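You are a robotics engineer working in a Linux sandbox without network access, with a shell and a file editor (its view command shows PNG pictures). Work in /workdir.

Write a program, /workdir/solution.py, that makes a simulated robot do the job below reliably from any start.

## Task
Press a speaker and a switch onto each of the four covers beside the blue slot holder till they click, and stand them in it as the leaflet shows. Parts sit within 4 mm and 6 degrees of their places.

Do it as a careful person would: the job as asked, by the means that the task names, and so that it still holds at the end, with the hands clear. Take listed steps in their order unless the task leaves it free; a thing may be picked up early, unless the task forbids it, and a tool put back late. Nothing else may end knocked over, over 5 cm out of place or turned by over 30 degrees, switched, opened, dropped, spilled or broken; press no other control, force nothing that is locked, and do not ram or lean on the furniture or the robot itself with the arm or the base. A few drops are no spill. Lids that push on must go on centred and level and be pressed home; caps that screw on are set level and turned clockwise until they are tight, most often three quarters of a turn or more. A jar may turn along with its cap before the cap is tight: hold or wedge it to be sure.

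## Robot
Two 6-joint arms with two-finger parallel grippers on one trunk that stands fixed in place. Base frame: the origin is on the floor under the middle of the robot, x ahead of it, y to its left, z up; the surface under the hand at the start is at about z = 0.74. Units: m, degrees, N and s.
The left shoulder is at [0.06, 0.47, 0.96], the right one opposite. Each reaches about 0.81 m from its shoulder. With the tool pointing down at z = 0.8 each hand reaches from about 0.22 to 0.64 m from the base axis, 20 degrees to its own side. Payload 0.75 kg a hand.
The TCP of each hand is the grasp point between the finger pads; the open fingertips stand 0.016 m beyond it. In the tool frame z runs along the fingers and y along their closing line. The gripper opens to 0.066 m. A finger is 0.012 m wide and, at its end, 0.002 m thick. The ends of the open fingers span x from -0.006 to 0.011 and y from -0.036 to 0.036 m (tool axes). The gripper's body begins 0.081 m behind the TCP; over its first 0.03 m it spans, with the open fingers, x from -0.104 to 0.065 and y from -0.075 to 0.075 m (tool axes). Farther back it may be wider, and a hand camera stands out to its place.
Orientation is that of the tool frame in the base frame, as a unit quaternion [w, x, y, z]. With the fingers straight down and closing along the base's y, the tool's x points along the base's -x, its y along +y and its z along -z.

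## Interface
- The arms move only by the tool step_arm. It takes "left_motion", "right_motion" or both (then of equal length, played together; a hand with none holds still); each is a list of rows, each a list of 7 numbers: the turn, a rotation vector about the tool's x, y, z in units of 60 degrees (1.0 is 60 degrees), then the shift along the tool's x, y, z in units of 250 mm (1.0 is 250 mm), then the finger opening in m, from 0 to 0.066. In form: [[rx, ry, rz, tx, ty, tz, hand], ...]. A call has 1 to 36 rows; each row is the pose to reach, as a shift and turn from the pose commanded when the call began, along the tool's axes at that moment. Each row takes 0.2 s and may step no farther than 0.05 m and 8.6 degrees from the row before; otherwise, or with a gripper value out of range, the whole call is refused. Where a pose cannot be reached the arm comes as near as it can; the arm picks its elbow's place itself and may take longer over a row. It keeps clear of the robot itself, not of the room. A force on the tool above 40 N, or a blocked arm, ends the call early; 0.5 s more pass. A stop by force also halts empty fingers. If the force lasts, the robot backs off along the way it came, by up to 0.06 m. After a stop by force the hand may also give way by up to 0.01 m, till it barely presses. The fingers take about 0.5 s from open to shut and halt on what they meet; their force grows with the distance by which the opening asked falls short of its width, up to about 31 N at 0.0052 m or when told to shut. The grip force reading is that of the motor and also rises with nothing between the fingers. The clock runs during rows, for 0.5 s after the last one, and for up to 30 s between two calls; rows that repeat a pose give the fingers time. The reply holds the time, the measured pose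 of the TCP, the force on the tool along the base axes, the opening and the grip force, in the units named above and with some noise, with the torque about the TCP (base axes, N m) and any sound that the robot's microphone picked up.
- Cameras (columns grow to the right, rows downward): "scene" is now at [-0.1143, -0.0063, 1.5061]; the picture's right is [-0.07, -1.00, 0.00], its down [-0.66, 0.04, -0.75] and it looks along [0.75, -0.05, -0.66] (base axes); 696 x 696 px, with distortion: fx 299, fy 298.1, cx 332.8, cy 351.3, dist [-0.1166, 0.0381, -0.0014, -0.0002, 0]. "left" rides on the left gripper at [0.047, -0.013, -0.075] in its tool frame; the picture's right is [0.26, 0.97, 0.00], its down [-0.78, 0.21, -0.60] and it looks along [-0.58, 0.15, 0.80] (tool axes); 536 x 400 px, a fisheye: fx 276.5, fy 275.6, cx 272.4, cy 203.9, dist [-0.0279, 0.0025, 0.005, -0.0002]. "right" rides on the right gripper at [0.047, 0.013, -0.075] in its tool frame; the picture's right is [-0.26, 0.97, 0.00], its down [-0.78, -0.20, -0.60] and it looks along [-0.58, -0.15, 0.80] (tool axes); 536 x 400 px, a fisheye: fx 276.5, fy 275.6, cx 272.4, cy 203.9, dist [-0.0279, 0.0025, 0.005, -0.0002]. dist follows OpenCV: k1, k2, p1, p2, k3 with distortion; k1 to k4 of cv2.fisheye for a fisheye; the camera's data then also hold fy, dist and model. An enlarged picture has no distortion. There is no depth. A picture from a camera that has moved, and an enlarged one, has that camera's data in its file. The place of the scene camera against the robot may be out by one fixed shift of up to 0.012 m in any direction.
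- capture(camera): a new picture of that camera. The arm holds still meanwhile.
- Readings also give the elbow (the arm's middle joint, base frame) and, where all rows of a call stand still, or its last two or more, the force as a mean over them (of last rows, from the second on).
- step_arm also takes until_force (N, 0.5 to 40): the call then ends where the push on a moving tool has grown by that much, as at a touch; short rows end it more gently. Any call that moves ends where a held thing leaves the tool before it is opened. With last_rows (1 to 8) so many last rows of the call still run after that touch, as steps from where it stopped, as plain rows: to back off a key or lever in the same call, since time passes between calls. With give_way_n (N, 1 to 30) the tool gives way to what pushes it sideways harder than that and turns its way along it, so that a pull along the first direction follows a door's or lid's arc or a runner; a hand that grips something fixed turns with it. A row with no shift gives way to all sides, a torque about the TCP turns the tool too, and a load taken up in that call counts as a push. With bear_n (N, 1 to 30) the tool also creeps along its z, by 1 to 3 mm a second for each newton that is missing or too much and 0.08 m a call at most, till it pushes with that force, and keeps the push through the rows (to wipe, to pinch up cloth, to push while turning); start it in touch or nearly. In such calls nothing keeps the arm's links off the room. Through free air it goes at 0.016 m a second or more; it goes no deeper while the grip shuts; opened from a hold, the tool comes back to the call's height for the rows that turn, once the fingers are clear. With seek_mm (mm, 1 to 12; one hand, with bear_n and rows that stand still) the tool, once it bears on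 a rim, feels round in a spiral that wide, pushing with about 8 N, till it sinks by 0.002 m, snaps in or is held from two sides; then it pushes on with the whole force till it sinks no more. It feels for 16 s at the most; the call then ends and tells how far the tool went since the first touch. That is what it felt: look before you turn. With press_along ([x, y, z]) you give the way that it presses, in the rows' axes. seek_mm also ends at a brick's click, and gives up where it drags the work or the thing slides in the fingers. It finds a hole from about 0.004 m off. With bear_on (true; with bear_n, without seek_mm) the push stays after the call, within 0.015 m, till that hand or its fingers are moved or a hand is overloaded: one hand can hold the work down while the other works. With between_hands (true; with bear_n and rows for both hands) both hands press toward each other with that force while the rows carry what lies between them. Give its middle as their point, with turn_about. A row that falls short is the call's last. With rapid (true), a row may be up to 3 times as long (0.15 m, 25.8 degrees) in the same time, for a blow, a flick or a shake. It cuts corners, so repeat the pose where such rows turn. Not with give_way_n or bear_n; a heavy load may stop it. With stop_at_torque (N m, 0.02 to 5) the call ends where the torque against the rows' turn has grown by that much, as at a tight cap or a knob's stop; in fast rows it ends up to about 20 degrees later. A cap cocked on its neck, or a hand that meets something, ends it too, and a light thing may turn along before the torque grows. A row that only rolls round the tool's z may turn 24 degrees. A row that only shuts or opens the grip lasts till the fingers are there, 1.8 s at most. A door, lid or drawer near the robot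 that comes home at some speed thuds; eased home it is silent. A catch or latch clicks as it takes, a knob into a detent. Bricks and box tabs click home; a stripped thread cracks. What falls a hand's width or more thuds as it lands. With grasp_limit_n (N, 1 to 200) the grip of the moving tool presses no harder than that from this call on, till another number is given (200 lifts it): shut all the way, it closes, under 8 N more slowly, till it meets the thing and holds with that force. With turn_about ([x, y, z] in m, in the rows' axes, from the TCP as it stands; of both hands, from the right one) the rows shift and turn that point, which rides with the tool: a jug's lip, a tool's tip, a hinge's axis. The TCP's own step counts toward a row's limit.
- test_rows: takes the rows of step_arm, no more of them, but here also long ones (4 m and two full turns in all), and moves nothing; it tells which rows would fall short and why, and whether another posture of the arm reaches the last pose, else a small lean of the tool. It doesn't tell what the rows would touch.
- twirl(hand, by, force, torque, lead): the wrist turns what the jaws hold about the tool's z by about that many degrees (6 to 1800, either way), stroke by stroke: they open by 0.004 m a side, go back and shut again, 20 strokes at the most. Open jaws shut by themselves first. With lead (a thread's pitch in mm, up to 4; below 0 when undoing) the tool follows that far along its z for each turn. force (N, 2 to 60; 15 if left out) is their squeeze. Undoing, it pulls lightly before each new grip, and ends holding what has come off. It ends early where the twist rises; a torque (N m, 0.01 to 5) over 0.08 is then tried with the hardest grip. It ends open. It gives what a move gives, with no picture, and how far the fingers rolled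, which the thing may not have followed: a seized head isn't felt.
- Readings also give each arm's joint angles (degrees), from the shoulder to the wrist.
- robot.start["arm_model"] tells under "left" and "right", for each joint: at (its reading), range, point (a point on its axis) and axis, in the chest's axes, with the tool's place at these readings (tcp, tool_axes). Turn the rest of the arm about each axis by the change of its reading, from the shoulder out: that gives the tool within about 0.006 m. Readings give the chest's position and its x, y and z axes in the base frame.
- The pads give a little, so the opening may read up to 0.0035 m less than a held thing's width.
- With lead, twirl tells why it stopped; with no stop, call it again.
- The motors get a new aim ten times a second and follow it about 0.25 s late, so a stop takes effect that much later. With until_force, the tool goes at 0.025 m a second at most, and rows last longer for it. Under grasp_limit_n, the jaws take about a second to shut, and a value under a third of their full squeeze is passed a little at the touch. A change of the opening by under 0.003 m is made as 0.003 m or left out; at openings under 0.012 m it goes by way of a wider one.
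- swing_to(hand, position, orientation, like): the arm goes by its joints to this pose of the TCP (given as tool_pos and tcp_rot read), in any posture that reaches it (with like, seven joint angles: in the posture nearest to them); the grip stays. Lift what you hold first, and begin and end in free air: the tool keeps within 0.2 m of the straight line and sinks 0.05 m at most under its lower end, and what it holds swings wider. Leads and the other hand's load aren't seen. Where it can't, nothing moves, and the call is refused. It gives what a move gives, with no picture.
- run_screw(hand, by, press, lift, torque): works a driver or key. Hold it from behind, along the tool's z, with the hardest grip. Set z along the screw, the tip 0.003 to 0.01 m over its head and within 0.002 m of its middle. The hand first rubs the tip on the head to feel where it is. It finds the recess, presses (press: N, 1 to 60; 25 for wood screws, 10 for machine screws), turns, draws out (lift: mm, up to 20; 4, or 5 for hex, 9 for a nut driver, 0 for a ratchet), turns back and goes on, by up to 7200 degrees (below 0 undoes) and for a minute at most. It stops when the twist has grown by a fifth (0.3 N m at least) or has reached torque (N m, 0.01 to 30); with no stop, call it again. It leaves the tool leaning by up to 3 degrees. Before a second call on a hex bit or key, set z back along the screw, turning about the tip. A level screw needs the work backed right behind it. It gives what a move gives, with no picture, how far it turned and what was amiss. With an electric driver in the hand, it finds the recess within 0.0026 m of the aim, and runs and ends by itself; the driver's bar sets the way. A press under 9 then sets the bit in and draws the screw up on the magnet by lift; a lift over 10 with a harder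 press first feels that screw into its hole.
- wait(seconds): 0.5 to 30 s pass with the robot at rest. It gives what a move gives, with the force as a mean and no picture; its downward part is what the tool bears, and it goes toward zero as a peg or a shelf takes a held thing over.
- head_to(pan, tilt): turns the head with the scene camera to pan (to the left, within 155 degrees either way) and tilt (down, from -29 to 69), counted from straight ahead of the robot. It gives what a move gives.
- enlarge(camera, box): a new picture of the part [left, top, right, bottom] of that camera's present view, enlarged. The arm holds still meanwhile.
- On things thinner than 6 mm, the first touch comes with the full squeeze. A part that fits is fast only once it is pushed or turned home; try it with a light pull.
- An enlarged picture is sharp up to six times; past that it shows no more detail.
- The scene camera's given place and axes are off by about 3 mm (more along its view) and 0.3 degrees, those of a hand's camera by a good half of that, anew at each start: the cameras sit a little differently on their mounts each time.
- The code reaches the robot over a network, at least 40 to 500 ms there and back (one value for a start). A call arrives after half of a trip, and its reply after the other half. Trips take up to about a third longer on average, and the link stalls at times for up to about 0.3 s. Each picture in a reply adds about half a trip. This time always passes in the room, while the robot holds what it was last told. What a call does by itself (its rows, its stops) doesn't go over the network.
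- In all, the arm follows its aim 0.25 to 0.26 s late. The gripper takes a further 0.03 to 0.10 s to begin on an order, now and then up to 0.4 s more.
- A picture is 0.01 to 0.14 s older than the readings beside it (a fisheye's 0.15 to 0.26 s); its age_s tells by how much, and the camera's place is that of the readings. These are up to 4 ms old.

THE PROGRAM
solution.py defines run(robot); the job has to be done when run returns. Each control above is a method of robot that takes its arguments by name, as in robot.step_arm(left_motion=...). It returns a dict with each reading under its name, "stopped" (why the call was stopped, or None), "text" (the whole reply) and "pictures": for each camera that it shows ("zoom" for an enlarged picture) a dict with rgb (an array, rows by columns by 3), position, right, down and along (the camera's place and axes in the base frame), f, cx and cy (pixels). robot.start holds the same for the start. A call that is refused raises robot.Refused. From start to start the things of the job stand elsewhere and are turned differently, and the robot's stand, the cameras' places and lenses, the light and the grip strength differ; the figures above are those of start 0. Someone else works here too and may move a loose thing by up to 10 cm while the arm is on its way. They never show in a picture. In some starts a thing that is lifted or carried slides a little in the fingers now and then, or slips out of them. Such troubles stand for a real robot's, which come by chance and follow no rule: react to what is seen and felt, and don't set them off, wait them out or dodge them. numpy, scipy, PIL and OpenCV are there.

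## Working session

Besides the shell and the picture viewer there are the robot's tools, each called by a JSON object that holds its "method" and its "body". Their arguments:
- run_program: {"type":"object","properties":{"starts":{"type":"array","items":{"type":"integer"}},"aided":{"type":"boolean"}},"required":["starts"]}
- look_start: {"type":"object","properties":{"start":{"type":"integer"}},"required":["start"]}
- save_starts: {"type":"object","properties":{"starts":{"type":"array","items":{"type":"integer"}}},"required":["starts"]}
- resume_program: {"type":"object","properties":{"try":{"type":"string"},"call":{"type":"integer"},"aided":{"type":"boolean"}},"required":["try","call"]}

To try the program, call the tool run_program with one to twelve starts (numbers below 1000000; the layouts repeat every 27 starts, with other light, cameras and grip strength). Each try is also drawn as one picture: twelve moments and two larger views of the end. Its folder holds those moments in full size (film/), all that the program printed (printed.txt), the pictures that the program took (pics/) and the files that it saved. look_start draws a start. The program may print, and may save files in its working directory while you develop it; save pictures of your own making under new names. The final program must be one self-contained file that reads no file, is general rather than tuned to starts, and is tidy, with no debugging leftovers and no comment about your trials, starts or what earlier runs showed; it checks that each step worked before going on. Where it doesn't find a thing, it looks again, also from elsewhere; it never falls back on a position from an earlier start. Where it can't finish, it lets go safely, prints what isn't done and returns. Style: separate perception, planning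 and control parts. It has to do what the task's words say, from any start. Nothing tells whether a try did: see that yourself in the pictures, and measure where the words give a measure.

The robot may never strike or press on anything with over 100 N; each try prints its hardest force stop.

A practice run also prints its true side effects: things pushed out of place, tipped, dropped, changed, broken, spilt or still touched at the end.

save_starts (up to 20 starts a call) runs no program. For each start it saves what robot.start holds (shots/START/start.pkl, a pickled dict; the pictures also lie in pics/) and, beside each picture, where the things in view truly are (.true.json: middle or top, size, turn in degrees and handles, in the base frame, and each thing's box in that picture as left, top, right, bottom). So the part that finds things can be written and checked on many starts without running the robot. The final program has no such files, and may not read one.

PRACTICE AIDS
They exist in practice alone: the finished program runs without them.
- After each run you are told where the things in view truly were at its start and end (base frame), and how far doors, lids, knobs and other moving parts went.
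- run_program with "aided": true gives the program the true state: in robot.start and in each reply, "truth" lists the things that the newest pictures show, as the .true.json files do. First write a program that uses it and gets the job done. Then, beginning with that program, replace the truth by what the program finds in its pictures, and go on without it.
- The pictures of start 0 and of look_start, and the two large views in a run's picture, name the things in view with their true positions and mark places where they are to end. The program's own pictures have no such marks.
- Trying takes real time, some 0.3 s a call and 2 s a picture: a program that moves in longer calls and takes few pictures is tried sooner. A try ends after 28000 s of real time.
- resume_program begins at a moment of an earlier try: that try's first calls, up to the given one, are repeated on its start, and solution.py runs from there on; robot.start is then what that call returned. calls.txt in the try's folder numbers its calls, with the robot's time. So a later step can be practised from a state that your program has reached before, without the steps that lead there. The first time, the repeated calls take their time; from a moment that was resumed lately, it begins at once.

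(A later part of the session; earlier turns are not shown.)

```bash
cd /workdir; cat src/h_task.py
```

```text
# ======================================================================================
# The job: each step looks, moves, and checks that it worked.
# ======================================================================================

PARTS = ("speaker", "switch")


class Job:
    def __init__(self, robot):
        self.left, self.right = self.arms = [Arm(robot, side) for side in SIDES]
        self.head, self.finders = Head(robot), {kind: PartFinder(kind) for kind in PARTS}
        self.holder = self.holder_from_head = self.scene = None
        self.calibrated, self.stand_error = False, 0.0
        self.standing, self.current = 0, None
        self.fallen, self.rescues_left = None, 0
        self.failed_grasps, self.failed_places = [], []

    # ---- getting about

    def go(self, arm, goal, pace=50):
        """By a free route to a posture or a pose of the tool."""
        q = goal if goal.ndim == 1 else arm.posture(goal)
        if q is None:
            raise Trouble(f"the {arm.side} arm cannot reach {goal[:3, 3].round()}")
        arm.travel(Workspace(self.scene, self.left.held, self.right.held).route(arm, q), pace)

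    def park(self, *arms):
        for arm in arms:
            if not arm.parked:
                self.go(arm, REST)
                arm.swing(REST)

    def other(self, arm):
        return self.left if arm is self.right else self.right

    def survey(self):
        self.park(*self.arms)
        wide = self.head.look(apply(self.holder, (240, -60, 0)), 700)
        close = self.head.look(apply(self.holder, (0, -180, 0)), 420)
        self.scene = Scene(wide, close, self.holder, self.standing)

    def search(self, wanted):
        """The things that `wanted` lists; where the head has seen none, the hands' cameras look over the table."""
        for arm, x, y in ((self.left, 0, -180), (self.right, 170, -170), (self.right, 330, -130),
                          (self.right, 200, 50), (self.left, -150, -160)):
            point = apply(self.holder, (x, y, 0))
            q = None if wanted() else plan_far_look(arm, point, 0, 15)
            if q is not None:
                self.park(self.other(arm))
                arm.asked_opening = OPEN
                self.go(arm, q)
                self.scene.add_view(arm.look(point, 400), point)
        return wanted()

    # ---- preparing

    def prepare(self):
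        for arm in self.arms:
            for q in ((10, 5, 90, 0, 25, 0), (25, -5, 85, 0, 25, 0), (0, 10, 90, 0, 45, 0)):
                arm.swing(np.array(q, float))
                arm.grip(44)
                if calibrate_mount(arm):
                    break
            arm.swing(REST)
        for point, span in (((530, 130, TABLE), 420), ((530, 130, TABLE), 650), ((530, 0, TABLE), 900)):
            view = self.head.look(point, span)
            fit = find_holder(view)
            if fit:
                self.holder = levelled(fit.T, view.eye)
                break
        else:
            raise Trouble("the slot holder is not to be seen")
        self.survey()
        self.calibrate()

    def calibrate(self):
        """Lets each hand's camera look at the holder and at covers from several sides."""
        marks = [self.holder] + [cover.T for cover in self.scene.covers]
        if len(marks) < 2:
            raise Trouble("no cover is to be seen")
        calibration = Calibration(self.arms, marks)
        for arm in self.arms:
            covers = 3 * sorted(range(1, len(marks)), key=lambda k: np.linalg.norm(marks[k][:3, 3] - arm.shoulder))
            second, third = (0, covers[1]) if arm is self.left else covers[1:3]
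            arm.asked_opening = OPEN
            for mark, roll, lean in ((covers[0], 0, 15), (covers[0], 70, 15), (second, 60, 20), (second, 0, 0),
                                     (second, -70, 20), (third, 0, 40)):
                point = calibration.marks[mark][:3, 3]
                q = plan_far_look(arm, point, roll, lean)
                if q is not None:
                    self.go(arm, q)
                    calibration.sight(arm, arm.look(point, 290), mark)
            self.park(arm)
            if calibration.count(arm) < 3:
                raise Trouble(f"the {arm.side} hand's camera does not find the covers")
        self.head.shift, self.holder_from_head = calibration.scene_shift, calibration.scene_shift @ self.holder
        self.holder, self.calibrated = calibration.marks[0], True

    # ---- taking and leaving things

    def take(self, arm, thing, grasp, limit):
        """Grips a thing that the hand has come to, and lifts it."""
        arm.grip(0, limit)
        if abs(arm.opening - grasp.width) > 1.1:
            arm.let_go(grasp.opening)
            arm.move(arm.tool @ shift(z=-30))
            raise Trouble(f"the {arm.side} hand missed a {thing.kind}")
        arm.held, arm.grasp = thing, grasp.T
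        arm.move(shift(z=HOVER) @ arm.tool, pace=25)

    def lay(self, arm, T, opening):
        """Lays the thing held down at a pose on the table, which it meets early if it has slid in the fingers."""
        thing = arm.held
        self.go(arm, shift(z=HOVER) @ T @ arm.grasp, 35)
        arm.gets_to(shift(z=-0.5) @ T @ arm.grasp, 3, 8, inv(arm.grasp)[:3, 3], -UP, cant=0)
        thing.T = T
        arm.let_go(opening)
        arm.move(shift(z=HOVER) @ arm.tool)

    def see_load(self, arm):
        """Looks how the thing lies in the fingers, where it may have slid."""
        kind, T = arm.held.kind, arm.load
        if arm.opening < 3:
            raise Trouble(f"the {arm.side} hand lost a {kind}")
        axis, centre = arm.grasp[:3, 1], apply(arm.grasp, TIP - (0, 0, 3))
        if kind == "cover":
            fit = fit_raised_cover(arm.look(apply(T, (0, 10, 0)), 260), T, arm.held.fitted, axis, centre)
        elif kind == "speaker":
            fit = fit_speaker(arm.look(T[:3, 3], 48), T, (1.5, 1.5, 0.4, 2, 2, 8), 5)
        else:
            by_sides = arm.opening < 8
            room, axes = ((0.7, 1.5, 1.5, 4, 1.5, 1.5), [axis]) if by_sides else ((1.5, 1.5, 1.5, 4, 4, 4), ALL_AXES)
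            fit = fit_switch(arm.look(apply(T, SWITCH_MIDDLE), 50), T, room, 7, axes, 24)
        if fit:
            arm.grasp = inv(fit.T) @ arm.tool
        return fit is not None

    # ---- covers

    def see_cover(self, arm, cover):
        for span, reach in ((240, 14), (330, 45)):
            view = arm.look(cover.at, span)
            if not lies_flat(cover.T):
                fit = fit_fallen_cover([view], [cover.T], cover.fitted, 0.0)
                found = fit and fit.T
            else:
                fit = fit_cover(view, cover.T, slack(3, 1.5, 1.2, 0.3), reach)
                found = fit and flat(*fit.T[:2, 3], yaw_of(fit.T), fit.T[2, 3])
            if fit:
                cover.T = found
                return
        raise Trouble("a cover is not where it was")

    def take_cover(self, arm, cover, grasp):
        self.park(self.other(arm))
        arm.asked_opening = grasp.opening
        self.go(arm, cover.T @ shift(z=HOVER + 20) @ grasp.T)
        arm.move(cover.T @ shift(z=25) @ grasp.T, pace=25)
        self.see_cover(arm, cover)
        arm.approach(cover.T @ grasp.T, 2.5, 1.5, way=-cover.T[:3, 2], cant=0)
        self.take(arm, cover, grasp, 200)
        if not lies_flat(cover.T):
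            arm.move(shift(*20 * cover.T[:3, 2]) @ arm.tool, pace=20)
        if not self.see_load(arm):
            raise Trouble("the cover does not lie in the fingers as it should")

    def carry_cover(self, cover, target, arm, grasp):
        self.take_cover(arm, cover, grasp)
        self.lay(arm, target, grasp.opening)
        try:
            self.see_cover(arm, cover)
        except Trouble:
            self.lose(cover)
            raise

    def drag_cover(self, cover, arm, touch, by):
        """Draws a cover over the table with the fingertips on its plate."""
        self.park(self.other(arm))
        arm.asked_opening = DRAG_OPENING
        self.go(arm, shift(z=HOVER) @ cover.T @ touch)
        self.see_cover(arm, cover)
        arm.approach(shift(z=-1.5) @ cover.T @ touch, 4, 4, way=-UP, cant=0)
        arm.drag(shift(*by) @ cover.T @ touch, 8)
        cover.T = shift(*by) @ cover.T
        arm.move(shift(z=HOVER) @ arm.tool)

    def bring_cover(self):
        """Gives the cover to work on once it lies in reach of both hands, and None while there is more to do."""
        scene = self.scene
        covers = self.search(lambda: scene.claim(self.current) if self.fitted else scene.covers)
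        if not covers:
            raise Trouble("the next cover is not to be seen")
        self.current = covers[0] if self.fitted else None
        strays = [part for part in scene.speakers + scene.switches
                  if self.failures(part) < 3 and any(part.lies_on(cover, 2) for cover in covers)]
        if strays:
            self.pick_part(strays, None)
            return None
        what, thing, *how = plan_next_cover(scene, self.arms, covers, self.next_stand, self.missing)
        if what == "drag":
            self.drag_cover(thing, *how)
        elif what == "clear":
            self.pick_part([thing], None, how)
        elif how[1]:
            self.carry_cover(thing, *how)
        return thing if what == "bring" else None

    def see_fallen(self, cover):
        """Looks from the head, and then from up to three more sides, how a cover has fallen."""
        point = cover.at * (1, 1, 0) + (0, 0, TABLE + 35)
        fit = find_fallen_cover(self.scene, cover, [self.head.look(point, 450)], point)
        point = fit.T[:3, 3] if fit else point
        views = [self.head.look(point, 320)]
        near, far = sorted(self.arms, key=lambda arm: np.linalg.norm(point - arm.shoulder))
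        for arm, roll, lean in ((near, 0, 20), (near, 70, 30), (far, 0, 25)):
            q = plan_far_look(arm, point, roll, lean)
            if q is not None:
                self.park(self.other(arm))
                arm.asked_opening = OPEN
                self.go(arm, q)
                views.append(arm.look(point, 320))
        fit = find_fallen_cover(self.scene, cover, views, point)
        if fit is None:
            raise Trouble("the fallen cover is not to be seen")
        cover.T = fit.T

    def rescue(self, cover):
        """Lays a cover that has left the fingers flat again, or stands it if it is complete; False if more is to do."""
        self.see_fallen(cover)
        if lies_flat(cover.T):
            return True
        scene, arms, stand = self.scene, self.arms, self.next_stand
        if cover is self.current and not self.missing and plan_standing(Workspace(scene, cover), arms[0], cover.T, stand):
            self.stand_cover(cover)
        elif plan := plan_bench(scene, arms, cover, stand, self.missing) or plan_aside(scene, arms, cover):
            self.carry_cover(cover, *plan[1:])
        elif plan := plan_freeing(scene, arms, cover):
            self.drag_cover(cover, *plan[1:])
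            return False
        else:
            raise Trouble("the fallen cover is out of reach")
        return True

    @property
    def fitted(self):
        return self.current.fitted if self.current else []

    @property
    def missing(self):
        return [kind for kind in PARTS if kind not in self.fitted]

    @property
    def next_stand(self):
        return self.holder @ STANDS[self.standing]

    def stand_cover(self, cover):
        arm, aimed = self.left, self.next_stand @ shift(x=-self.stand_error)
        plan = plan_standing(Workspace(self.scene, cover), arm, cover.T, aimed)
        if plan is None:
            raise Trouble("the cover has left the reach of the left hand")
        grasp = plan[1]
        self.take_cover(arm, cover, grasp)
        way = raising(self.holder, arm.grasp)[int(slope(cover.T) > 45):]
        self.go(arm, way[0], 35)
        arm.move(*way[1:], entry(aimed, arm.grasp)[0], pace=30)
        for _ in range(3):
            self.see_load(arm)
            if self.lower_into(arm, aimed):
                break
            arm.move(*entry(aimed, arm.grasp)[3::-1], pace=15)
        else:
            raise Trouble("the cover does not go into its slot")
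        arm.let_go(grasp.opening)
        cover.T = aimed
        arm.move(arm.tool @ shift(z=-60), pace=20)
        near = self.see_standing(arm, cover)
        error = self.measure_standing()
        if error is None and not near:
            self.lose(cover)
            raise Trouble("the cover does not stand in its slot")
        if error is not None:
            self.stand_error += error
            if abs(error) > 2.2:
                self.slide_standing(arm, cover, grasp, -error)
        self.standing, self.current = self.standing + 1, None

    def lower_into(self, arm, stand):
        """Tells whether the cover held has gone down to the slot's floor."""
        foot, up, sag = apply(inv(arm.grasp), COVER_FOOT), stand[:3, 1], 0.0
        for T in entry(stand, arm.grasp)[1:]:
            arm.move(shift(*sag * up) @ T, pace=12)
            high = (apply(arm.tool, foot) - apply(T, foot)) @ up
            if high > 7:
                return False
            sag = np.clip(sag - 0.7 * high, -2, 5)
        arm.settle(shift(*(sag - 4) * up) @ T)
        return True

    def see_standing(self, arm, cover):
        fit = fit_raised_cover(arm.look(apply(cover.T, (0, -10, 0)), 300), cover.T, PARTS, (1, 0, 0), COVER_FOOT)
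        if fit and alike(fit.T, cover.T, (12, 9)):
            cover.T = fit.T
            return True
        return False

    def measure_standing(self):
        """How far along its slot the newest cover stands from the middle; None where its parts don't show there."""
        self.park(self.left)
        T = self.holder_from_head @ STANDS[self.standing] @ SETTLING
        fit = fit_seated_parts(self.head.look(apply(T, (40, 25, 10)), 170), T)
        return fit and apply(inv(T), apply(fit.T, (40, 25, 0)))[0] - 40

    def slide_standing(self, arm, cover, grasp, by):
        """Moves a standing cover along its slot."""
        self.go(arm, cover.T @ grasp.T @ shift(z=-60))
        if self.see_standing(arm, cover):
            arm.approach(cover.T @ grasp.T, 2.5, 1.5, cant=0)
            arm.grip(0)
            T, up = shift(*by * cover.T[:3, 0]) @ arm.tool, cover.T[:3, 1]
            arm.move(shift(*6 * up) @ arm.tool, shift(*6 * up) @ T, pace=10)
            arm.settle(T)
            arm.let_go(grasp.opening)
            arm.move(arm.tool @ shift(z=-60), pace=20)

    # ---- speakers and switches

    def examine(self, part):
        """Looks from two sides how a part lies that was only glimpsed; tells whether it is one."""
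        arm = min(self.arms, key=lambda arm: np.linalg.norm(part.at - arm.shoulder) - 120 * arm.sign)
        point = part.at + (SPEAKER_MIDDLE if part.kind == "speaker" else 0)
        self.park(self.other(arm))
        arm.asked_opening = 50
        for rolls in ((20, -50), (-20, 55)):
            views = []
            for roll in rolls:
                q = plan_close_look(Workspace(self.scene), arm, point, roll)
                if q is None:
                    return False
                self.go(arm, q)
                views.append(arm.look(point, 64))
            fit = self.finders[part.kind].find(views, point, 9)
            if fit:
                part.glimpse, part.T = False, fit.T
                self.scene.settle(part, views)
                if part.kind == "switch":
                    self.find_knob(part, knob_shows(views, fit.T))
                return True
        return False

    def find_knob(self, part, evidence):
        """Turns a switch's pose the right way round, looking under it where the knob hasn't shown."""
        if abs(evidence) < 0.4:
            looks = [(cost + 3 * arm.parked, arm, q) for arm in self.arms
                     for cost, q in plan_side_looks(Workspace(self.scene), arm, part.T)]
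            for _, arm, q in sorted(looks, key=lambda look: look[0])[:3]:
                self.park(self.other(arm))
                arm.asked_opening = 50
                self.go(arm, q)
                view = arm.look(apply(part.T, SWITCH_MIDDLE), 50)
                fit = fit_switch(view, part.T, (2, 2, 2, 3, 3, 3), 8, ALL_AXES, 4)
                evidence += knob_shows([view], fit.T) if fit else 0
                if abs(evidence) > 0.4:
                    break
        if evidence < 0:
            part.T = part.T @ turn(z=180)

    def see_part(self, arm, part, room, reach):
        if part.kind == "speaker":
            fit = fit_speaker(arm.look(part.at, 28 + 2 * reach + 12), part.T, slack(room, 6, room / 2, 0.5), reach)
        else:
            view = arm.look(apply(part.T, SWITCH_MIDDLE), 40 + 2 * reach)
            view.screens += self.other(arm).fingers
            fit = fit_switch(view, part.T, (room, room, room, 3, 3, 3), reach, ALL_AXES, 4)
        if fit is None:
            raise Trouble(f"a {part.kind} is not where it was")
        part.T = fit.T

    def come_to(self, arm, part, grasp):
        """Brings the open fingers round a small part, looking at it on the way."""
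        arm.asked_opening = grasp.opening
        self.go(arm, part.T @ grasp.T @ shift(z=-35))
        self.see_part(arm, part, 2.5, 12 if part.kind == "speaker" else 8)
        arm.move(arm.before(part.T @ grasp.T), pace=20)
        self.see_part(arm, part, 1.2, 3)
        arm.approach(part.T @ grasp.T, 1.2, 0.9)

    def failures(self, part):
        return sum(np.linalg.norm(part.at - place) < 20 for place in self.failed_places)

    def choose_part(self, parts, seat):
        """The plan for picking the easiest of the parts, and that part; None where the fingers have room at none."""
        options = []
        for part in sorted(parts, key=lambda part: 300 * self.failures(part) + np.linalg.norm(part.at[:2] - (350, 60))):
            if (part.glimpse or self.failures(part) and part.kind == "speaker") and not self.examine(part):
                self.failed_places.append(part.at)
                continue
            dark_behind = part.kind == "switch" and any(part.lies_on(cover, 12) for cover in self.scene.covers)
            plan = plan_picking(self.scene, self.arms, part, None if dark_behind else seat, self.failed_grasps)
            options += [(*plan, part)] if plan else []
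            if options and cheapest(options)[0] < 7:
                break
        return cheapest(options)

    def attempt(self, arm, part, grasp):
        """Brings the hand to a part, and notes the attempt so that another would be made differently."""
        self.park(self.other(arm))
        self.failed_places.append(part.at)
        self.failed_grasps.append(part.T @ grasp.T)
        self.come_to(arm, part, grasp)

    def nudge(self, parts):
        """Pushes one of the parts with shut fingers to where they have room to take it."""
        plans = [(plan_nudge(self.scene, self.arms, part, self.failed_grasps), part)
                 for part in parts if not part.glimpse]
        plan = cheapest((*plan, part) for plan, part in plans if plan)
        if plan is None:
            self.failed_places += [part.at for part in parts if not part.glimpse]
            raise Trouble("no part can be picked")
        _, arm, grasp, by, part = plan
        self.attempt(arm, part, grasp)
        arm.move(shift(*by) @ part.T @ grasp.T, pace=5)
        arm.move(shift(*HOVER * UP - 3 * unit(by)) @ arm.tool, pace=20)

    def pick_part(self, parts, seat, keep_free=()):
        """Gives the arm that holds one of the parts ready for the seat; None if one was only laid better."""
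        plan = self.choose_part(parts, seat)
        if plan is None:
            self.nudge(parts)
            return None
        _, arm, grasp, then, part = plan
        self.attempt(arm, part, grasp)
        self.take(arm, part, grasp, 15)
        if then == "fit":
            return arm
        self.see_load(arm)
        plan = then == "hand over" and plan_handover(Workspace(self.scene, part), arm, self.other(arm), arm.grasp, seat)
        if plan:
            return self.hand_over(arm, *plan[1:])
        self.set_down(arm, keep_free)
        return None

    def set_down(self, arm, keep_free=()):
        plan = plan_setting_down(self.scene, self.arms, arm, keep_free)
        if plan is None:
            raise Trouble(f"there is no room to lay the {arm.held.kind} down")
        self.lay(arm, plan[1], arm.opening + 9)

    def hand_over(self, giver, T, grasp):
        taker, part = self.other(giver), giver.held
        self.go(giver, T @ giver.grasp, 35)
        giver.send([giver.slack(giver.q)])
        if not self.see_load(giver):
            raise Trouble("the switch is not to be seen in the fingers")
        part.T = giver.load
        self.come_to(taker, part, grasp)
        taker.grip(0, 200)
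        if abs(taker.opening - grasp.width) > 1.1:
            taker.let_go(grasp.opening)
            taker.move(taker.tool @ shift(z=-HOVER))
            raise Trouble("the second hand missed the switch")
        giver.let_go(38)
        taker.held, taker.grasp = part, grasp.T
        giver.move(giver.tool @ shift(z=-HOVER), pace=20)
        self.park(giver)
        return taker

    def fit_part(self, cover, kind):
        self.search(lambda: [part for part in self.scene.parts(kind) if self.failures(part) < 2])
        arm = self.pick_part(self.scene.parts(kind), cover.T @ SEATS[kind])
        if arm is None:
            return False
        part, arm.snapped = arm.held, False
        arm.grip(0)
        for attempt in range(4):
            self.go(arm, plan_hover(arm, cover.T @ SEATS[kind] @ arm.grasp, cover.at), 35)
            self.see_load(arm)
            self.see_cover(arm, cover)
            T = cover.T @ SEATS[kind] @ arm.grasp
            arm.move(shift(z=25) @ T, pace=25)
            if arm.gets_to(shift(z=1.5) @ T, 0.8, 2.5, inv(arm.grasp)[:3, 3], -UP):
                arm.press(22)
                if attempt and not arm.snapped:
                    arm.press_home(20, 3)
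            if arm.snapped:
                arm.grip(arm.opening + 12)
                if arm.snapped:
                    break
                arm.grip(0)
            arm.move(shift(z=25) @ arm.tool, pace=15)
            arm.swing(arm.q)
        else:
            raise Trouble(f"the {kind} does not snap in")
        arm.held = None
        cover.fitted.append(kind)
        self.scene.parts(kind).remove(part)
        arm.move(shift(z=HOVER) @ arm.tool, pace=25)
        if not arm.snapped:
            cover.fitted.remove(kind)
            raise Trouble(f"the {kind} has come off again")
        arm.swing(arm.q)
        return True

    # ---- the whole

    def advance(self):
        if self.rescues_left:
            self.rescues_left -= 1
            if self.rescue(self.fallen):
                self.rescues_left = 0
            return
        self.survey()
        cover = self.bring_cover()
        if cover:
            self.current = cover
            if not self.missing:
                self.stand_cover(cover)
                return
            for kind in self.missing:
                if not self.fit_part(cover, kind):
                    break

    def lose(self, cover):
        self.fallen, self.rescues_left = cover, 4

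    def recover(self):
        """After a trouble: brings the hands back to rest, and lays down what they hold."""
        for arm in sorted(self.arms, key=lambda arm: arm.held is not None):
            arm.pause()
            if arm.held and arm.opening > 3:
                self.unload(arm)
            elif not arm.parked and self.scene:
                self.withdraw(arm)
            if self.scene:
                self.park(arm)

    def withdraw(self, arm):
        """Opens an empty hand and draws it back; a cover that it has lost is noted where it left the fingers."""
        if arm.held and arm.held.kind == "cover":
            arm.held.T = shift(z=TABLE - apply(arm.load, FOOTPRINT)[:, 2].min()) @ arm.load
            self.lose(arm.held)
        arm.let_go(max(arm.opening, min(arm.opening + 12, 40)))
        with contextlib.suppress(Trouble):
            arm.move(arm.tool @ shift(z=-35), pace=20)
        arm.swing(arm.q)

    def unload(self, arm):
        if arm.held.kind == "cover":
            self.lay(arm, arm.held.T, COVER_GRASPS[0].opening)
        else:
            arm.move(shift(z=20) @ arm.tool, pace=20)
            arm.swing(arm.q)
            self.see_load(arm)
            self.set_down(arm)

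    def work(self):
        """Goes on, through a limited number of troubles, until all covers stand."""
        troubles, steps, troubled = 0, 0, False
        while self.standing < len(STANDS) and troubles < 14 and steps < 60:
            try:
                if troubled:
                    self.recover()
                troubled = False
                if not self.calibrated:
                    self.prepare()
                steps += 1
                self.advance()
            except Trouble as trouble:
                troubles, troubled = troubles + 1, True
                print(f"Trying again: {trouble}.")

    def finish(self):
        for _ in range(2):
            with contextlib.suppress(Trouble):
                self.recover()
        if self.standing < len(STANDS):
            fitted = " and ".join(self.fitted) or "no part"
            print(f"Not done: {self.standing} of {len(STANDS)} covers stand in the holder; the next has {fitted} on it.")
        else:
            print("Done: all covers stand in the holder, each with its speaker and switch.")


def run(robot):
    job = Job(robot)
    job.work()
    job.finish()
```

```bash
cd /workdir; cat src/g_planning.py
```

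```text
# ======================================================================================
# Planning: grasps, places and routes. Costs are in rough units of bother, infinite where it can't be done.
# ======================================================================================

class Grasp:
    """A way to hold a thing: the tool's pose T in its frame, the opening before and the reading after."""

    def __init__(self, tips, opening, width, cost=0.0):
        self.T, self.opening, self.width, self.cost = tips @ shift(*-TIP), opening, width, cost


# A cover is held across its batteries, a speaker by its magnet. A switch is fitted while held by its sides; as it
# lies on one of them, a first hand takes it by the ends of its flange.
COVER_GRASPS = [Grasp(shift(-16, 47, 4.8 + abs(lean) / 15) @ turn(y=lean) @ turn(z=a) @ DOWN, 54, 34.4, abs(lean) / 25)
                for lean in (0, 12, -12, 23, -23, 33, -33) for a in (0, 180)]
TIGHT_GRASPS = [Grasp(shift(x=x) @ grasp.T @ shift(*TIP), 43, grasp.width, grasp.cost + 2 + abs(x) / 12)
                for x in (0, 14, -14) for grasp in COVER_GRASPS]
SPEAKER_GRASPS = [Grasp(shift(z=3.6) @ turn(z=a) @ DOWN, 19, 13.1, abs(wrap(a - 90)) / 200)
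                  for a in (90, 65, 115, -90, -65, -115)]
MAGNET_GRASPS = [Grasp(shift(z=3.6) @ turn(z=a) @ DOWN, opening, 13.1, cost)
                 for a in range(0, 360, 20) for opening, cost in ((19, 0.5), (16.5, 1.5))]
FITTING_GRASPS = [Grasp(shift(z=2.3) @ turn(x=lean) @ turn(z=a) @ DOWN, 20, 6.0, abs(lean) / 8)
                  for lean in (0, 15, -15) for a in (90, -90)]
SIDE_GRASPS = [Grasp(shift(z=3.5) @ turn(x=roll) @ turn(z=a) @ DOWN @ shift(z=2), opening, 6.0, cost)
               for roll in range(-180, 180, 20) for a in (90, -90) for opening, cost in ((20, 0.5), (13, 1.5))]
END_GRASPS = [Grasp(shift(z=0.3 + off) @ turn(y=roll) @ turn(x=skew) @ turn(z=a) @ DOWN @ shift(z=depth), opening, 26.5,
                    abs(skew) / 5 + (2.2 - depth) ** 2 + (35 - opening) / 3 + abs(off) / 3)
              for roll in range(-180, 180, 10) for skew in (0, 12, -12) for a in (0, 180)
              for depth in (2.2, 1.4, 0.4) for opening, off in ((35, 0), (32, 0), (35, 2.5), (35, -2.5))]
ACROSS_GRASPS = [Grasp(shift(0, -1.5, 3) @ turn(y=side) @ turn(x=lean) @ turn(z=a) @ DOWN @ shift(z=depth), 21, 13.8,
                       1 + (2.2 - depth)) for side in (90, -90) for lean in (0, 15, -15, 30, -30)
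                 for a in (90, -90) for depth in (2.2, 1.0)]
BODY_GRASPS = [Grasp(shift(z=7.5) @ turn(y=side) @ turn(z=a) @ DOWN @ shift(z=0.8), 23, 16.5, 2.5)
               for side in (90, -90) for a in (0, 180)]
PIN_GRASPS = [Grasp(shift(0, 6.4, 5.15) @ turn(y=side) @ turn(z=a) @ DOWN @ shift(z=1.0), 16, 10.0, 3.5)
              for side in (90, -90) for a in (90, -90)]

HOVER = 45.0
DRAG_OPENING = 24.0
TOUCHES = [(x, y, PLATE) for x in (-45, -15, 10, 28) for y in (-60, -20, 15)] + [(x, 47, 18.5) for x in (-35, -16)]
SLIDES = np.array([flat(x, y, 5 * yaw, 0) for x, y, yaw in itertools.product((0, -1, 1, -2, 2), repeat=3)])
TRUNK = Solid([(1, 0, 0), (0, 0, 1), (0.7, 0, 0.7)], (190, 840, 721))
HAND_CORNERS = np.array([(x, s * y, z) for x in (-104, 65) for s in (1, -1) for y, z in ((75, -81), (40, -170))])


def cheapest(options):
    """The option, a tuple that begins with its cost, that costs least; None where none can be done."""
    return min((option for option in options if option[0] < np.inf), key=lambda option: option[0], default=None)


def tilt(T):
    return angle_between(T[:3, 2], -UP)


def strain(arm, *poses):
    """How awkward the worst of these poses is for the arm, which has to pass straight from each to the next."""
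    worst, q = 0.0, None
    for T in poses:
        before, q = q, arm.posture(T)
        if q is None or before is not None and np.abs(q - before).max() > 170:
            return np.inf
        shortfalls = np.maximum(0, (52 - q[2], 2.5 * (44 - q[2]), 30 - q[4], 20 - arm.chain.room(q),
                                    5 - TRUNK.distance(apply(T, HAND_CORNERS)).min()))
        worst = max(worst, np.sum((shortfalls / 10) ** 2) + abs(q[5]) / 500)
    return worst


class Workspace:
    """Judges poses of the hands among the things on the table, leaving out those `without`."""

    def __init__(self, scene, *without):
        self.holder, relief = scene.fixed[0].T, scene.relief(*without)
        self.margins = [relief.widened(by) for by in (1, 3, 8)]

    def crowding(self, T, *openings):
        """How near the hand at this pose comes to things, at any of the openings."""
        points = apply(T, np.vstack([hand_points(round(opening)) for opening in openings]))
        near, fair, wide = (relief.clearance(points) < 0.3 for relief in self.margins)
        return np.inf if near else 2.0 * fair + 0.4 * wide

    def cost(self, arm, T, grasp):
        """Of coming down to a thing at the pose T and gripping it."""
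        tool = T @ grasp.T
        if tilt(tool) > 50:
            return np.inf
        cost = grasp.cost + strain(arm, tool, shift(z=HOVER + 25) @ tool) + (tilt(tool) / 30) ** 2
        return cost if cost == np.inf else cost + self.crowding(tool, grasp.opening, grasp.width + 2)

    def fallen_cost(self, arm, T, grasp):
        """The same for a cover that has fallen on other things."""
        poses = [T @ shift(z=back) @ grasp.T for back in (20, 0, HOVER + 20)]
        cost = grasp.cost + strain(arm, *poses, shift(z=HOVER) @ poses[0], shift(z=HOVER) @ poses[1])
        return cost if cost == np.inf else cost + self.crowding(poses[0], grasp.opening)

    def cover_holds(self, arms, T):
        """The cost, the arm and the grasp of each way to take hold of a cover at the pose T."""
        cost, grasps = (self.cost, COVER_GRASPS) if lies_flat(T) else (self.fallen_cost, COVER_GRASPS + TIGHT_GRASPS)
        holds = [(cost(arm, T, grasp), arm, grasp) for arm in arms for grasp in grasps]
        return [hold for hold in holds if hold[0] < np.inf]

    def room(self, arm, q):
        """The height of the arm and its load over what lies near beneath."""
        points = [hand_points(round(max(arm.opening, arm.asked_opening)))]
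        if arm.held:
            points += [apply(inv(arm.grasp), hull) for hull in HULLS[arm.held.kind]]
        T, _, joints = arm.chain.joints(q + arm.offsets)
        forearm = np.linspace(joints[2], joints[4], 12) - 55 * UP
        return self.margins[-1].clearance(apply(arm.base, np.vstack([apply(T, np.vstack(points)), forearm])))

    def route(self, arm, goal):
        """Postures that lead through free air to the posture `goal`: up, across and down."""
        def raised(q, height, drawn_in):
            q = q.copy()
            while arm.place(q)[2, 3] < height and q[1] > -40 and q[2] < 160:
                q += (0, -1.5, drawn_in, 0, 0, 0)
            return q

        def least_room(way):
            return min(self.room(arm, q) for a, b in zip(way, way[1:])
                       for q in np.linspace(a, b, 2 + int(np.abs(b - a).max() / 4)))

        wanted, tried = min(30.0, self.room(arm, arm.q), self.room(arm, goal)) - 3, []
        for height, drawn_in in itertools.product((0, 820, 860, 900, 950, 1000, 1070), (0.0, 0.8)):
            way = [arm.q, raised(arm.q, height, drawn_in), raised(goal, height, drawn_in), goal]
            tried.append((least_room(way), way[1:]))
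            if tried[-1][0] >= wanted:
                break
        room, way = max(tried, key=lambda option: option[0])
        if room < min(wanted, 5):
            raise Trouble(f"there is no free way for the {arm.side} arm")
        return way


def viewpoint(arm, point, distance, yaw, lean, slant=15):
    """The tool pose at which the camera sees a point `slant` degrees off the tool's axis, toward the fingers."""
    T = aim((0, 0, 0), yaw, lean)
    sight = arm.mount[:3, 3] + distance * unit(np.array([-np.tan(np.radians(slant)), 0.1 * arm.sign, 1]))
    return shift(*(point - T[:3, :3] @ sight)) @ T


def plan_far_look(arm, point, roll, lean):
    """A posture for a look at a whole cover, as near to the roll and lean wished as the arm's reach allows."""
    poses = [viewpoint(arm, point, 250 + 40 * k, arm.bearing(point) + arm.sign * roll * 0.7 ** k, lean + 7 * k)
             for k in range(4)]
    return next((arm.posture(T) for T in poses if strain(arm, T) < 3), None)


def plan_hover(arm, T, point):
    """A tool pose over the pose T, moved along its x as far as it can be to look down on a point."""
    along = unit(T[:3, 0] * (1, 1, 0))
    by = (point - apply(T, (-5, 0, 0))) @ along * along
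    poses = [shift(*share * by + HOVER * UP) @ T for share in (1, 0.7, 0.4)]
    return next((T for T in poses if strain(arm, T) < 4), shift(z=HOVER) @ T)


def plan_close_look(space, arm, point, roll):
    """The posture nearest to the one wished for a close look at a point of the table."""
    options = []
    for more_roll, lean, farther in itertools.product((0, 20, -20, 45, -45), (0, 10, 20, 30), (0, 25, 60)):
        yaw = arm.bearing(point) + arm.sign * (roll + more_roll)
        q = arm.posture(viewpoint(arm, point, 140 + farther, yaw, lean, 20))
        if q is not None and space.room(arm, q) > 12:
            options.append((abs(more_roll) + 2 * abs(lean) + farther, q))
            if options[-1][0] == 0:
                break
    return cheapest(options)[1] if options else None


def plan_side_looks(space, arm, T):
    """Postures from which the knob under a switch at the pose T shows, the best first."""
    options = []
    for side, skew, lean in itertools.product((0, 180), (0, 18, -18), (25, 33, 17)):
        tool = viewpoint(arm, apply(T, SWITCH_MIDDLE), 150, yaw_of(T) + side + skew, lean, 20)
        cost = strain(arm, tool) + abs(skew) / 10 + abs(lean - 25) / 5
        if cost < np.inf and space.room(arm, arm.posture(tool)) > 8:
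            options.append((cost, arm.posture(tool)))
    return sorted(options, key=lambda option: option[0])


# ---- covers

def entry(stand, grasp):
    """The tool's poses from before a slot over its front lip, to its taller back wall, and down along that."""
    steps = ((48, 40), (38, 18), (27, 12), (26, -3), (14, -2), (2, -1))
    return [stand @ shift(0, up, out) @ grasp for up, out in steps]


def raising(holder, grasp):
    """The tool's poses between which a cover is raised from nearly flat to upright, low in front of the holder."""
    return [holder @ shift(0, -145, 70) @ turn(x=20) @ grasp, entry(holder @ STANDS[-1], grasp)[0]]


def plan_standing(space, arm, T, stand):
    """The cost and the grasp for taking a cover from the pose T to its stand."""
    return cheapest((cost + strain(arm, *raising(space.holder, grasp.T), *entry(stand, grasp.T)[::5]), grasp)
                    for cost, _, grasp in space.cover_holds([arm], T))


def plan_carrying(space, holds, target):
    """The cost, the arm and the grasp, out of these holds on a cover, for laying it down at the target."""
    return cheapest((cost + space.cost(arm, target, grasp), arm, grasp) for cost, arm, grasp in holds)


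def plan_fitting(arm, seat, grasps):
    """The cost and the grasp, out of these, with which the arm can bring a part down to its seat."""
    return cheapest((grasp.cost + strain(arm, seat @ grasp.T, shift(z=HOVER) @ seat @ grasp.T), grasp)
                    for grasp in grasps) or (np.inf, None)


def bench_cost(space, arms, T, stand, missing):
    """Of fitting the missing parts to a cover at the pose T and then standing it, if need be from another place."""
    standing = plan_standing(space, arms[0], T, stand)
    cost = min(standing[0] if standing else np.inf, 9 if missing else np.inf)
    if "speaker" in missing:
        cost += plan_fitting(arms[0], T @ SEATS["speaker"], SPEAKER_GRASPS[::3])[0]
    if "switch" in missing:
        costs = [plan_fitting(arm, T @ SEATS["switch"], FITTING_GRASPS)[0] for arm in arms]
        cost += min(costs[0] / 2, 6) + costs[1]
    return cost


def bench_places(arms, free, missing):
    """Free poses for a cover with its grip and the seats of missing parts in reach, the likeliest first."""
    def stretch(arm, points, easy):
        return (np.maximum(0, np.linalg.norm(points[:, :2] - arm.shoulder[:2], axis=1) - easy) / 12) ** 2

    (left, right), found = arms, []
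    places = np.array([(x, y, TABLE) for x in range(260, 480, 5) for y in range(-140, 140, 5)], float)
    for yaw in range(0, 360, 10):
        speaker_seat, switch_seat, grip = (places + apply(turn(z=yaw), T[:3, 3])
                                           for T in (*SEATS.values(), COVER_GRASPS[0].T))
        cost = stretch(left, grip, 560) / 10
        if missing:
            cost += (stretch(left, speaker_seat, 560) + np.minimum(stretch(left, switch_seat, 560) / 2, 6)
                     + stretch(right, switch_seat, 560) - cost / 2)
        near = np.flatnonzero(cost < 14)
        room = free.at(places[near, None] + apply(turn(z=yaw), FOOTPRINT)).min(1)
        cost = np.where(room >= 7.5, cost[near] + np.maximum(0, 18 - room) / 4, np.inf)
        for _ in range(3):
            if cost.min(initial=np.inf) < np.inf:
                best = places[near[cost.argmin()]]
                found.append((cost.min(), flat(*best[:2], yaw)))
                cost[np.linalg.norm(places[near] - best, axis=1) < 25] = np.inf
    return sorted(found, key=lambda place: place[0])


def in_reach(scene, arms, cover):
    return any(cost < 5 for cost, _, _ in Workspace(scene, cover).cover_holds(arms, cover.T))


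def plan_bench(scene, arms, cover, stand, missing, *ignored):
    """Where to work on a cover: the cost, its pose there, and the arm and grasp that bring it, if it has to move."""
    space, options = Workspace(scene, cover, *ignored), []
    if lies_flat(cover.T):
        options.append((bench_cost(space, arms, cover.T, stand, missing) - 3, cover.T, None, None))
    holds = space.cover_holds(arms, cover.T)
    for rough, T in bench_places(arms, scene.free_room(cover, *ignored, overhang=16), missing)[:40]:
        carrying = plan_carrying(space, holds, T)
        if carrying:
            options.append((rough / 2 + carrying[0] + bench_cost(space, arms, T, stand, missing), T, *carrying[1:]))
    return cheapest(options)


def plan_aside(scene, arms, cover):
    """The cost, the pose, the arm and the grasp for putting a cover out of the way, to the right."""
    space, free = Workspace(scene, cover), scene.free_room(cover)
    targets = [flat(x, y, yaw_of(cover.T)) for x in range(300, 560, 20) for y in range(-420, -40, 20)]
    targets = [T for T in targets if free.at(apply(T, FOOTPRINT)).min() > 12 and gap(T, cover.T)[0] > 60]
    holds = space.cover_holds(arms, cover.T)
    plans = [(T, plan_carrying(space, holds, T)) for T in targets]
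    return cheapest((plan[0] + T[1, 3] / 100, T, *plan[1:]) for T, plan in plans if plan)


def plan_touch(scene, arms, cover, strokes):
    """For the cheapest of these shifts of a cover: the cost, the arm, its tool's pose on the cover, the shift."""
    if not strokes:
        return None
    cost, by = cheapest(strokes)
    space, touches = Workspace(scene), []
    for arm, (x, y, z), lean, roll in itertools.product(arms, TOUCHES, (0, 10, 20, 30, 38, 45), (0, 25, -25)):
        spot = apply(cover.T, (x, y, z + TIP_WIDTH / 2 * np.sin(np.radians(lean))))
        T = aim(spot, arm.bearing(spot) + roll, lean) @ shift(*-TIP)
        bother = strain(arm, T, shift(z=HOVER) @ T, shift(*by) @ T) + lean / 15 + np.hypot(x, y) / 60 + abs(roll) / 80
        if bother < np.inf:
            bother += 2 * space.crowding(shift(z=2 + slope(cover.T)) @ T, DRAG_OPENING) + 2 * (arm is arms[0]) + z / 5
            touches.append((cost + bother, arm, inv(cover.T) @ T, by))
    return cheapest(touches)


def plan_dragging(scene, arms, cover):
    """How to draw a cover that is out of reach nearer."""
    free, right = scene.free_room(cover), arms[1]
    wrists = [apply(cover.T @ grasp.T, right.chain.wrist) for grasp in COVER_GRASPS[:10]]
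    footprint, strokes = apply(cover.T, FOOTPRINT), []
    at_first = free.at(footprint).min()
    for heading in range(90, 300, 10):
        way, least = apply(turn(z=heading), (1, 0, 0)), 25.0
        for length in range(10, 200, 10):
            room = free.at(footprint + length * way).min()
            if room < min(at_first + length / 10 - 2, 9):
                break
            least = min(least, room + max(0, 40 - length) / 2)
            beyond = np.linalg.norm(wrists + length * way - right.shoulder, axis=1).min() - 555
            if length >= 30:
                strokes.append((max(0, beyond) / 8 + length / 60 + (25 - least) / 8, length * way))
    return plan_touch(scene, arms, cover, strokes)


def plan_freeing(scene, arms, cover):
    """How to draw a fallen cover away from what leaves no room for the fingers."""
    def caught(T):
        return np.sum(space.margins[0].clearance(apply(T, FOOTPRINT)[:, None]) < -4)

    space, strokes = Workspace(scene, cover), []
    for heading, length in itertools.product(range(0, 360, 30), (25, 45, 70)):
        by = apply(turn(z=heading), (length, 0, 0))
        hold = cheapest(space.cover_holds(arms, shift(*by) @ cover.T))
        if hold:
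            strokes.append((hold[0] + length / 15 + caught(shift(*by) @ cover.T) / 2, by))
    return plan_touch(scene, arms, cover, strokes)


def plan_next_cover(scene, arms, covers, stand, missing):
    """What to do next so that one of these covers comes to lie where it can be worked on: a name and its details."""
    def benches(ignored):
        plans = [(plan_bench(scene, arms, cover, stand, missing, *ignored), cover) for cover in near]
        return cheapest((plan[0], cover, *plan[1:]) for plan, cover in plans if plan) or (np.inf,)

    def in_the_way(things, T):
        room = Solid.box((*-COVER_HALF, -30), (*COVER_HALF, 30)).placed(T)
        return min(things, key=lambda thing: room.distance(np.vstack(thing.hulls())).min())

    near, loose = [cover for cover in covers if in_reach(scene, arms, cover)], scene.switches + scene.speakers
    plain = benches([])
    if plain[0] > 10:
        cleared = benches(loose)
        if cleared[0] + 8 < plain[0]:
            return "clear", in_the_way(loose, cleared[2]), cleared[2]
    if plain[0] < np.inf:
        return "bring", *plain[1:]
    crowded = benches(loose + scene.covers)
    if crowded[0] < np.inf and scene.covers[1:]:
        other = in_the_way([cover for cover in scene.covers if cover is not crowded[1]], crowded[2])
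        aside = plan_aside(scene, arms, other)
        if aside:
            return "put aside", other, *aside[1:]
    drags = [(plan_dragging(scene, arms, cover), cover) for cover in covers if cover not in near]
    drag = cheapest((plan[0], cover, *plan[1:]) for plan, cover in drags if plan)
    if not drag:
        raise Trouble("no cover can be brought to where both hands reach")
    return "drag", *drag[1:]


# ---- speakers and switches

def plan_handover(space, giver, taker, held, seat):
    """How a switch passes from the hand that holds it at the pose `held` in its frame to the one that fits it.

    Gives the cost, the switch's pose between the hands, and the taker's grasp.
    """
    apart = angle_between(held[:3, 2], -UP)
    fittings = sorted((plan_fitting(taker, seat, [grasp]) for grasp in FITTING_GRASPS), key=lambda plan: plan[0])[:2]
    if apart < 84 or fittings[0][1] is None:
        return None
    across, options = unit(held[:3, 2] * (1, 1, 0) + (1e-6, 0, 0)), []
    upright = turn(z=-np.degrees(np.arctan2(across[1], across[0])))
    height = TABLE + 50 + max(0, apart - 105) * 1.2
    for x, y, heading, share in itertools.product((320, 370), (-25, 25), (-30, 0, 30), (0.5, 0.4, 0.6)):
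        T = shift(x, y, height) @ turn(z=heading - 90 * giver.sign) @ turn(y=share * apart) @ upright
        for fitting, grasp in (plan for plan in fittings if plan[1]):
            cost = (fitting + strain(giver, T @ held, T @ held @ shift(z=-40)) + abs(share - 0.5)
                    + strain(taker, T @ grasp.T, T @ grasp.T @ shift(z=-HOVER)))
            options.append((cost + max(0, 100 - apart) / 8 + (height - TABLE - 50) / 25, T, grasp))
    for cost, T, grasp in sorted(options, key=lambda option: option[0]):
        for lift in (0, 20, 45) if cost < np.inf else ():
            hands = np.vstack([apply(T @ held, hand_points(35)), apply(T @ grasp.T, hand_points(20))])
            if space.margins[-1].clearance(hands) + lift > 15:
                return cost + lift / 25, shift(z=lift) @ T, grasp
    return None


def resting(kind, held, opening):
    """How a small part lies, over the origin, when the hand that holds it at the pose `held` sets it down."""
    ups = [UP] if kind == "speaker" else [(1, 0, 0), (-1, 0, 0), UP]
    rest = min((turning(up, UP) for up in ups), key=lambda T: tilt(T @ held))
    rest = blend(turning((rest @ held)[:3, 2], -UP) @ rest, rest, min(1.0, 38 / max(tilt(rest @ held), 1)))
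    fingers = apply(rest @ held, hand_points(round(opening)))
    return shift(z=0.8 - np.vstack([fingers] + [apply(rest, hull) for hull in HULLS[kind]])[:, 2].min()) @ rest


def plan_setting_down(scene, arms, arm, keep_free=()):
    """The cost and the pose in which to lay the small part that the arm holds on the bare mat."""
    free, space, opening = scene.free_room(arm.held), Workspace(scene, arm.held), arm.opening + 9
    rest = resting(arm.held.kind, arm.grasp, opening)
    places = np.array([(x, y, TABLE) for x in range(264, 480, 8) for y in range(-100, 330, 8)], float)
    room = free.at(places)
    for T in keep_free:
        room = np.minimum(room, Solid.box((*-COVER_HALF, -9), (*COVER_HALF, 9)).placed(T).distance(places) - 10)
    cost = np.maximum(0, 36 - room) / 6 + 5 * np.maximum(0, 17 - room) + np.abs(places[:, 1] - 100) / 100
    for one, scale in ((arm, 4), (arms[0], 15)):
        cost += np.maximum(0, np.linalg.norm(places[:, :2] - one.shoulder[:2], axis=1) - 550) / scale
    options = []
    for k in np.argsort(cost)[:100:3]:
        for yaw in range(0, 360, 30):
            T = flat(*places[k, :2], yaw) @ rest
            bother = cost[k] + strain(arm, T @ arm.grasp, shift(z=HOVER) @ T @ arm.grasp)
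            if bother < np.inf:
                options.append((bother + min(30, space.crowding(shift(z=2) @ T @ arm.grasp, opening)), T))
    return cheapest(options)


def like_failed(T, failed):
    """What it costs more to try a pose of the tool like those that have failed."""
    return 3 * sum(alike(T, other, (10, 20)) for other in failed)


def part_grasps(kind, T):
    """The grasps from above on a small part at the pose T."""
    grasps = (SPEAKER_GRASPS + MAGNET_GRASPS if kind == "speaker"
              else FITTING_GRASPS + SIDE_GRASPS + END_GRASPS + ACROSS_GRASPS + BODY_GRASPS + PIN_GRASPS)
    return [grasp for grasp in grasps if T[2, :3] @ grasp.T[:3, 2] < -0.6]


def plan_picking(scene, arms, part, seat, failed):
    """The cost, the arm and the grasp for a small part, and what follows: to "fit", "hand over" or "set down".

    With no seat the part is only to be moved away.
    """
    space = Workspace(scene, part)
    fitting = SPEAKER_GRASPS if part.kind == "speaker" else FITTING_GRASPS
    detour = 0 if seat is None else 8 + min(50, *(plan_fitting(arm, seat, fitting)[0] for arm in arms))
    picks = []
    for arm, grasp in itertools.product(arms, part_grasps(part.kind, part.T)):
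        cost = space.cost(arm, part.T, grasp)
        if cost < np.inf:
            picks.append((cost + like_failed(part.T @ grasp.T, failed), arm, grasp))
    options = []
    for cost, arm, grasp in sorted(picks, key=lambda pick: pick[0])[:60]:
        if options and cheapest(options)[0] <= cost:
            break
        options.append((cost + detour, arm, grasp, "set down"))
        if seat is not None and grasp.width > 20:
            handover = plan_handover(space, arm, arms[arm is arms[0]], grasp.T, seat)
            options += [(cost + 1 + handover[0], arm, grasp, "hand over")] if handover else []
        elif seat is not None and grasp in fitting:
            options.append((cost + plan_fitting(arm, seat, [grasp])[0], arm, grasp, "fit"))
    return cheapest(options)


def nudged(ground, part, tool, by):
    """Where a small part slides as the shut fingers move on from the pose `tool`, and how badly it jams."""
    points = np.vstack([np.linspace(hull, np.roll(hull, 3, 0), 5).reshape(-1, 3) for hull in part.hulls()])
    centre, effort = shift(*points.mean(0)), np.array([np.hypot(*gap(np.eye(4), T) * np.array([1, 0.12])) for T in SLIDES])
    T, fingers = centre, [solid.placed(tool) for solid in finger_solids(0)]
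    for share in np.linspace(0, 1, 11):
        slid = apply_each(T @ SLIDES, apply(inv(centre), points))
        inside = np.max([-solid.distance(slid - share * by).min(1) for solid in fingers], 0)
        jam = 4 * np.maximum(0, inside + 0.5) + (ground.clearance(slid[..., None, :]) < -1).sum(1)
        best = np.argmin(jam + effort / 2)
        T = T @ SLIDES[best]
    return T @ inv(centre) @ part.T, jam[best]


def plan_nudge(scene, arms, part, failed):
    """For a small part that leaves no room for the fingers: the cost, the arm, where it puts its shut fingertips
    (as a grasp) and their stroke."""
    space, whole, ground, options = Workspace(scene, part), Workspace(scene), scene.relief(part), []
    hull, table = np.vstack(part.hulls()), scene.free_room(level=np.inf)
    for heading, off, length in itertools.product(range(0, 360, 20), (0, 9, -9), (8, 16)):
        frame, strokes = flat(*hull.mean(0)[:2], heading, hull[:, 2].min() + 2.5), []
        for yaw in (90, 180, 270):
            tips = [frame @ aim((-back, off, 0), yaw) for back in range(27)]
            free = next((k for k in range(26) if whole.crowding(tips[k] @ shift(*-TIP), 0) < np.inf), 0)
            grasp, by = Grasp(inv(part.T) @ tips[free + 1], 0, 0), (length + 2) * frame[:3, 0]
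            poses = [shift(*share * by) @ part.T @ grasp.T for share in (0, 0.5, 1)]
            cost = sum(space.crowding(T, 0) for T in poses) / 2 + like_failed(poses[0], failed) if free else np.inf
            strokes += [(cost + strain(arm, *poses[::2]), arm, grasp, by) for arm in arms if cost < np.inf]
        if stroke := cheapest(strokes):
            T, jam = nudged(ground, part, part.T @ stroke[2].T, stroke[3])
            holds = [grasp.cost + space.crowding(T @ grasp.T, grasp.opening) for grasp in part_grasps(part.kind, T)[::3]]
            options.append((stroke[0] + jam + min([12, *holds]) + max(0, 15 - table.at(T[:3, 3])), *stroke[1:]))
    return cheapest(options)
```

```bash
cd /workdir; cat dev/t68.py; cat dev/st.py; cat dev/x42.py; cat dev/x21.py; cat mk.sh
```

```text
exec(open('/workdir/dev/t62.py').read().split("if __name__=='__main__':\n    C=")[0])
ims=[]; tot=0
for d in sorted(glob.glob('runs/054_*')):
    run=d[5:]; log=open(d+'/log.txt').read(); L=re.findall(r'\[(\d+) \d+s\] SURVEY (\d)(.*)',log)[1:]
    for n,st,rest in L[int(sys.argv[1])::4]+([l for l in L if l[0]=='557'] if '33' in run else []):
        n=int(n); k=max(int(m) for m in re.findall(r'kept k(\d+) advance',log) if int(m)<n)
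        job,_=loadk('%s/k%d'%(run,k)); sc=Scene(view(run,n-1),view(run,n),job.holder,int(st)); m=len(sc.speakers); sw=len(sc.switches); sc.add_suspects('speaker'); tot+=1
        old=(rest.count('cover<'),rest.split('speakers')[1].split('switches')[0].count('['),rest.split('switches')[1].count('['))
        print(run,n,old,(len(sc.covers),m,sw) if old!=(len(sc.covers),m,sw) else '',b([p.at for p in sc.speakers[m:]]),flush=True)
        for p in sc.speakers[m:]:
            v=view(run,n); a=np.linspace(-30,30,150); ims.append(label(bright(v.rectified(shift(*p.at),a,a),1.2),'%s %d'%(run[9:],n)))
save(ims,12)
_s=open('/workdir/dev/t52.py').read().split("if __name__")[0]; exec(_s)
def state(run,k,n=None):
    """job as kept at k<k>, with the scene of the next survey (or survey call n)"""
    job,what=loadk('%s/k%d'%(run,k)); V=nviews(run)
    if n is None:
        import re
        n=min(int(m) for m in re.findall(r'\[(\d+) \d+s\] SURVEY',open('/workdir/runs/%s/log.txt'%run).read()) if int(m)>k)
    job.scene=Scene(V[n-1],V[n],job.holder,job.standing); job.V=V; job.wide,job.close=V[n-1],V[n]
    if job.fitted: job.current=job.scene.claim(job.current)[0]
    return job
def topim(job,extra=(),box=(200,800,-450,330),sc=1.2,things=True):
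    top=TopView([job.wide,job.close],((box[0]+box[1])/2,(box[2]+box[3])/2),((box[1]-box[0])/2,(box[3]-box[2])/2),TABLE+3,1/sc)
    im=bright(top.rgb,1.5).copy()
    def px(P): return np.int32((P[:,:2]-(box[0],box[2]))*sc*16)
    if things:
      for t in job.scene.things:
        for h in ([np.vstack(t.hulls())] if t.kind=='cover' else t.hulls()): cv2.polylines(im,[cv2.convexHull(px(h))],True,(255,255,0),1,cv2.LINE_AA,4)
      cl=Relief(job.scene.origin,job.scene.clutter,0).at(top.points)>0; im[cl]=im[cl]//2+(100,0,0)
    for P,col in extra:
        for p in px(P): cv2.circle(im,tuple(int(a) for a in p),14,col,-1,cv2.LINE_AA,4)
    return np.ascontiguousarray(im.transpose(1,0,2)[::-1,::-1])
def b(x):
    if isinstance(x,np.ndarray): return '<%s %d>'%(x[:3,3].round(1),yaw_of(x)) if x.shape==(4,4) else str(x.round(1))
    if isinstance(x,Arm): return x.side
    if isinstance(x,Thing): return x.kind+b(x.T)
    if isinstance(x,Grasp): return 'G(w%g o%g t%d c%.1f)'%(x.width,x.opening,tilt(x.T),x.cost)
    if isinstance(x,(list,tuple)): return '('+' '.join(map(b,x))+')'
    if isinstance(x,float): return '%.2f'%x
    return str(x)
LIMIT.update(troubles=5,time=700,set_downs=6)
import glob as _glob, re as _re
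def experiment(robot):
    t=NOW[0]=robot.start['time']
    found=[(abs(float(m[1])-t),d,m[0]) for d in sorted(_glob.glob('/workdir/runs/%s_start%d'%(os.environ.get('X','05[1-9]'),startno())))[:1] for m in _re.findall(r'\[(\d+) (\d+)s\] kept k\d+ advance',open(d+'/log.txt').read())]
    _,d,n=min(found); job,what=restore(robot,d.split('/')[-1]+'/k'+n); say('RESUMED',d,n)
    goal=job.standing+1; adv=Job.advance
    def advance(s):
        if s.standing>=goal or (os.path.exists('/workdir/dev/short') and not s.missing): raise Abort('stood')
        adv(s)
    Job.advance=advance
    job.work(); job.finish()
LIMIT.update(troubles=9,time=1700,set_downs=9)
def experiment(robot): _run(robot)
cat /workdir/src/*.py /workdir/dev/harness.py /workdir/dev/$1.py > /workdir/solution.py; python3 -m py_compile /workdir/solution.py
python3 /workdir/dev/lint.py
```

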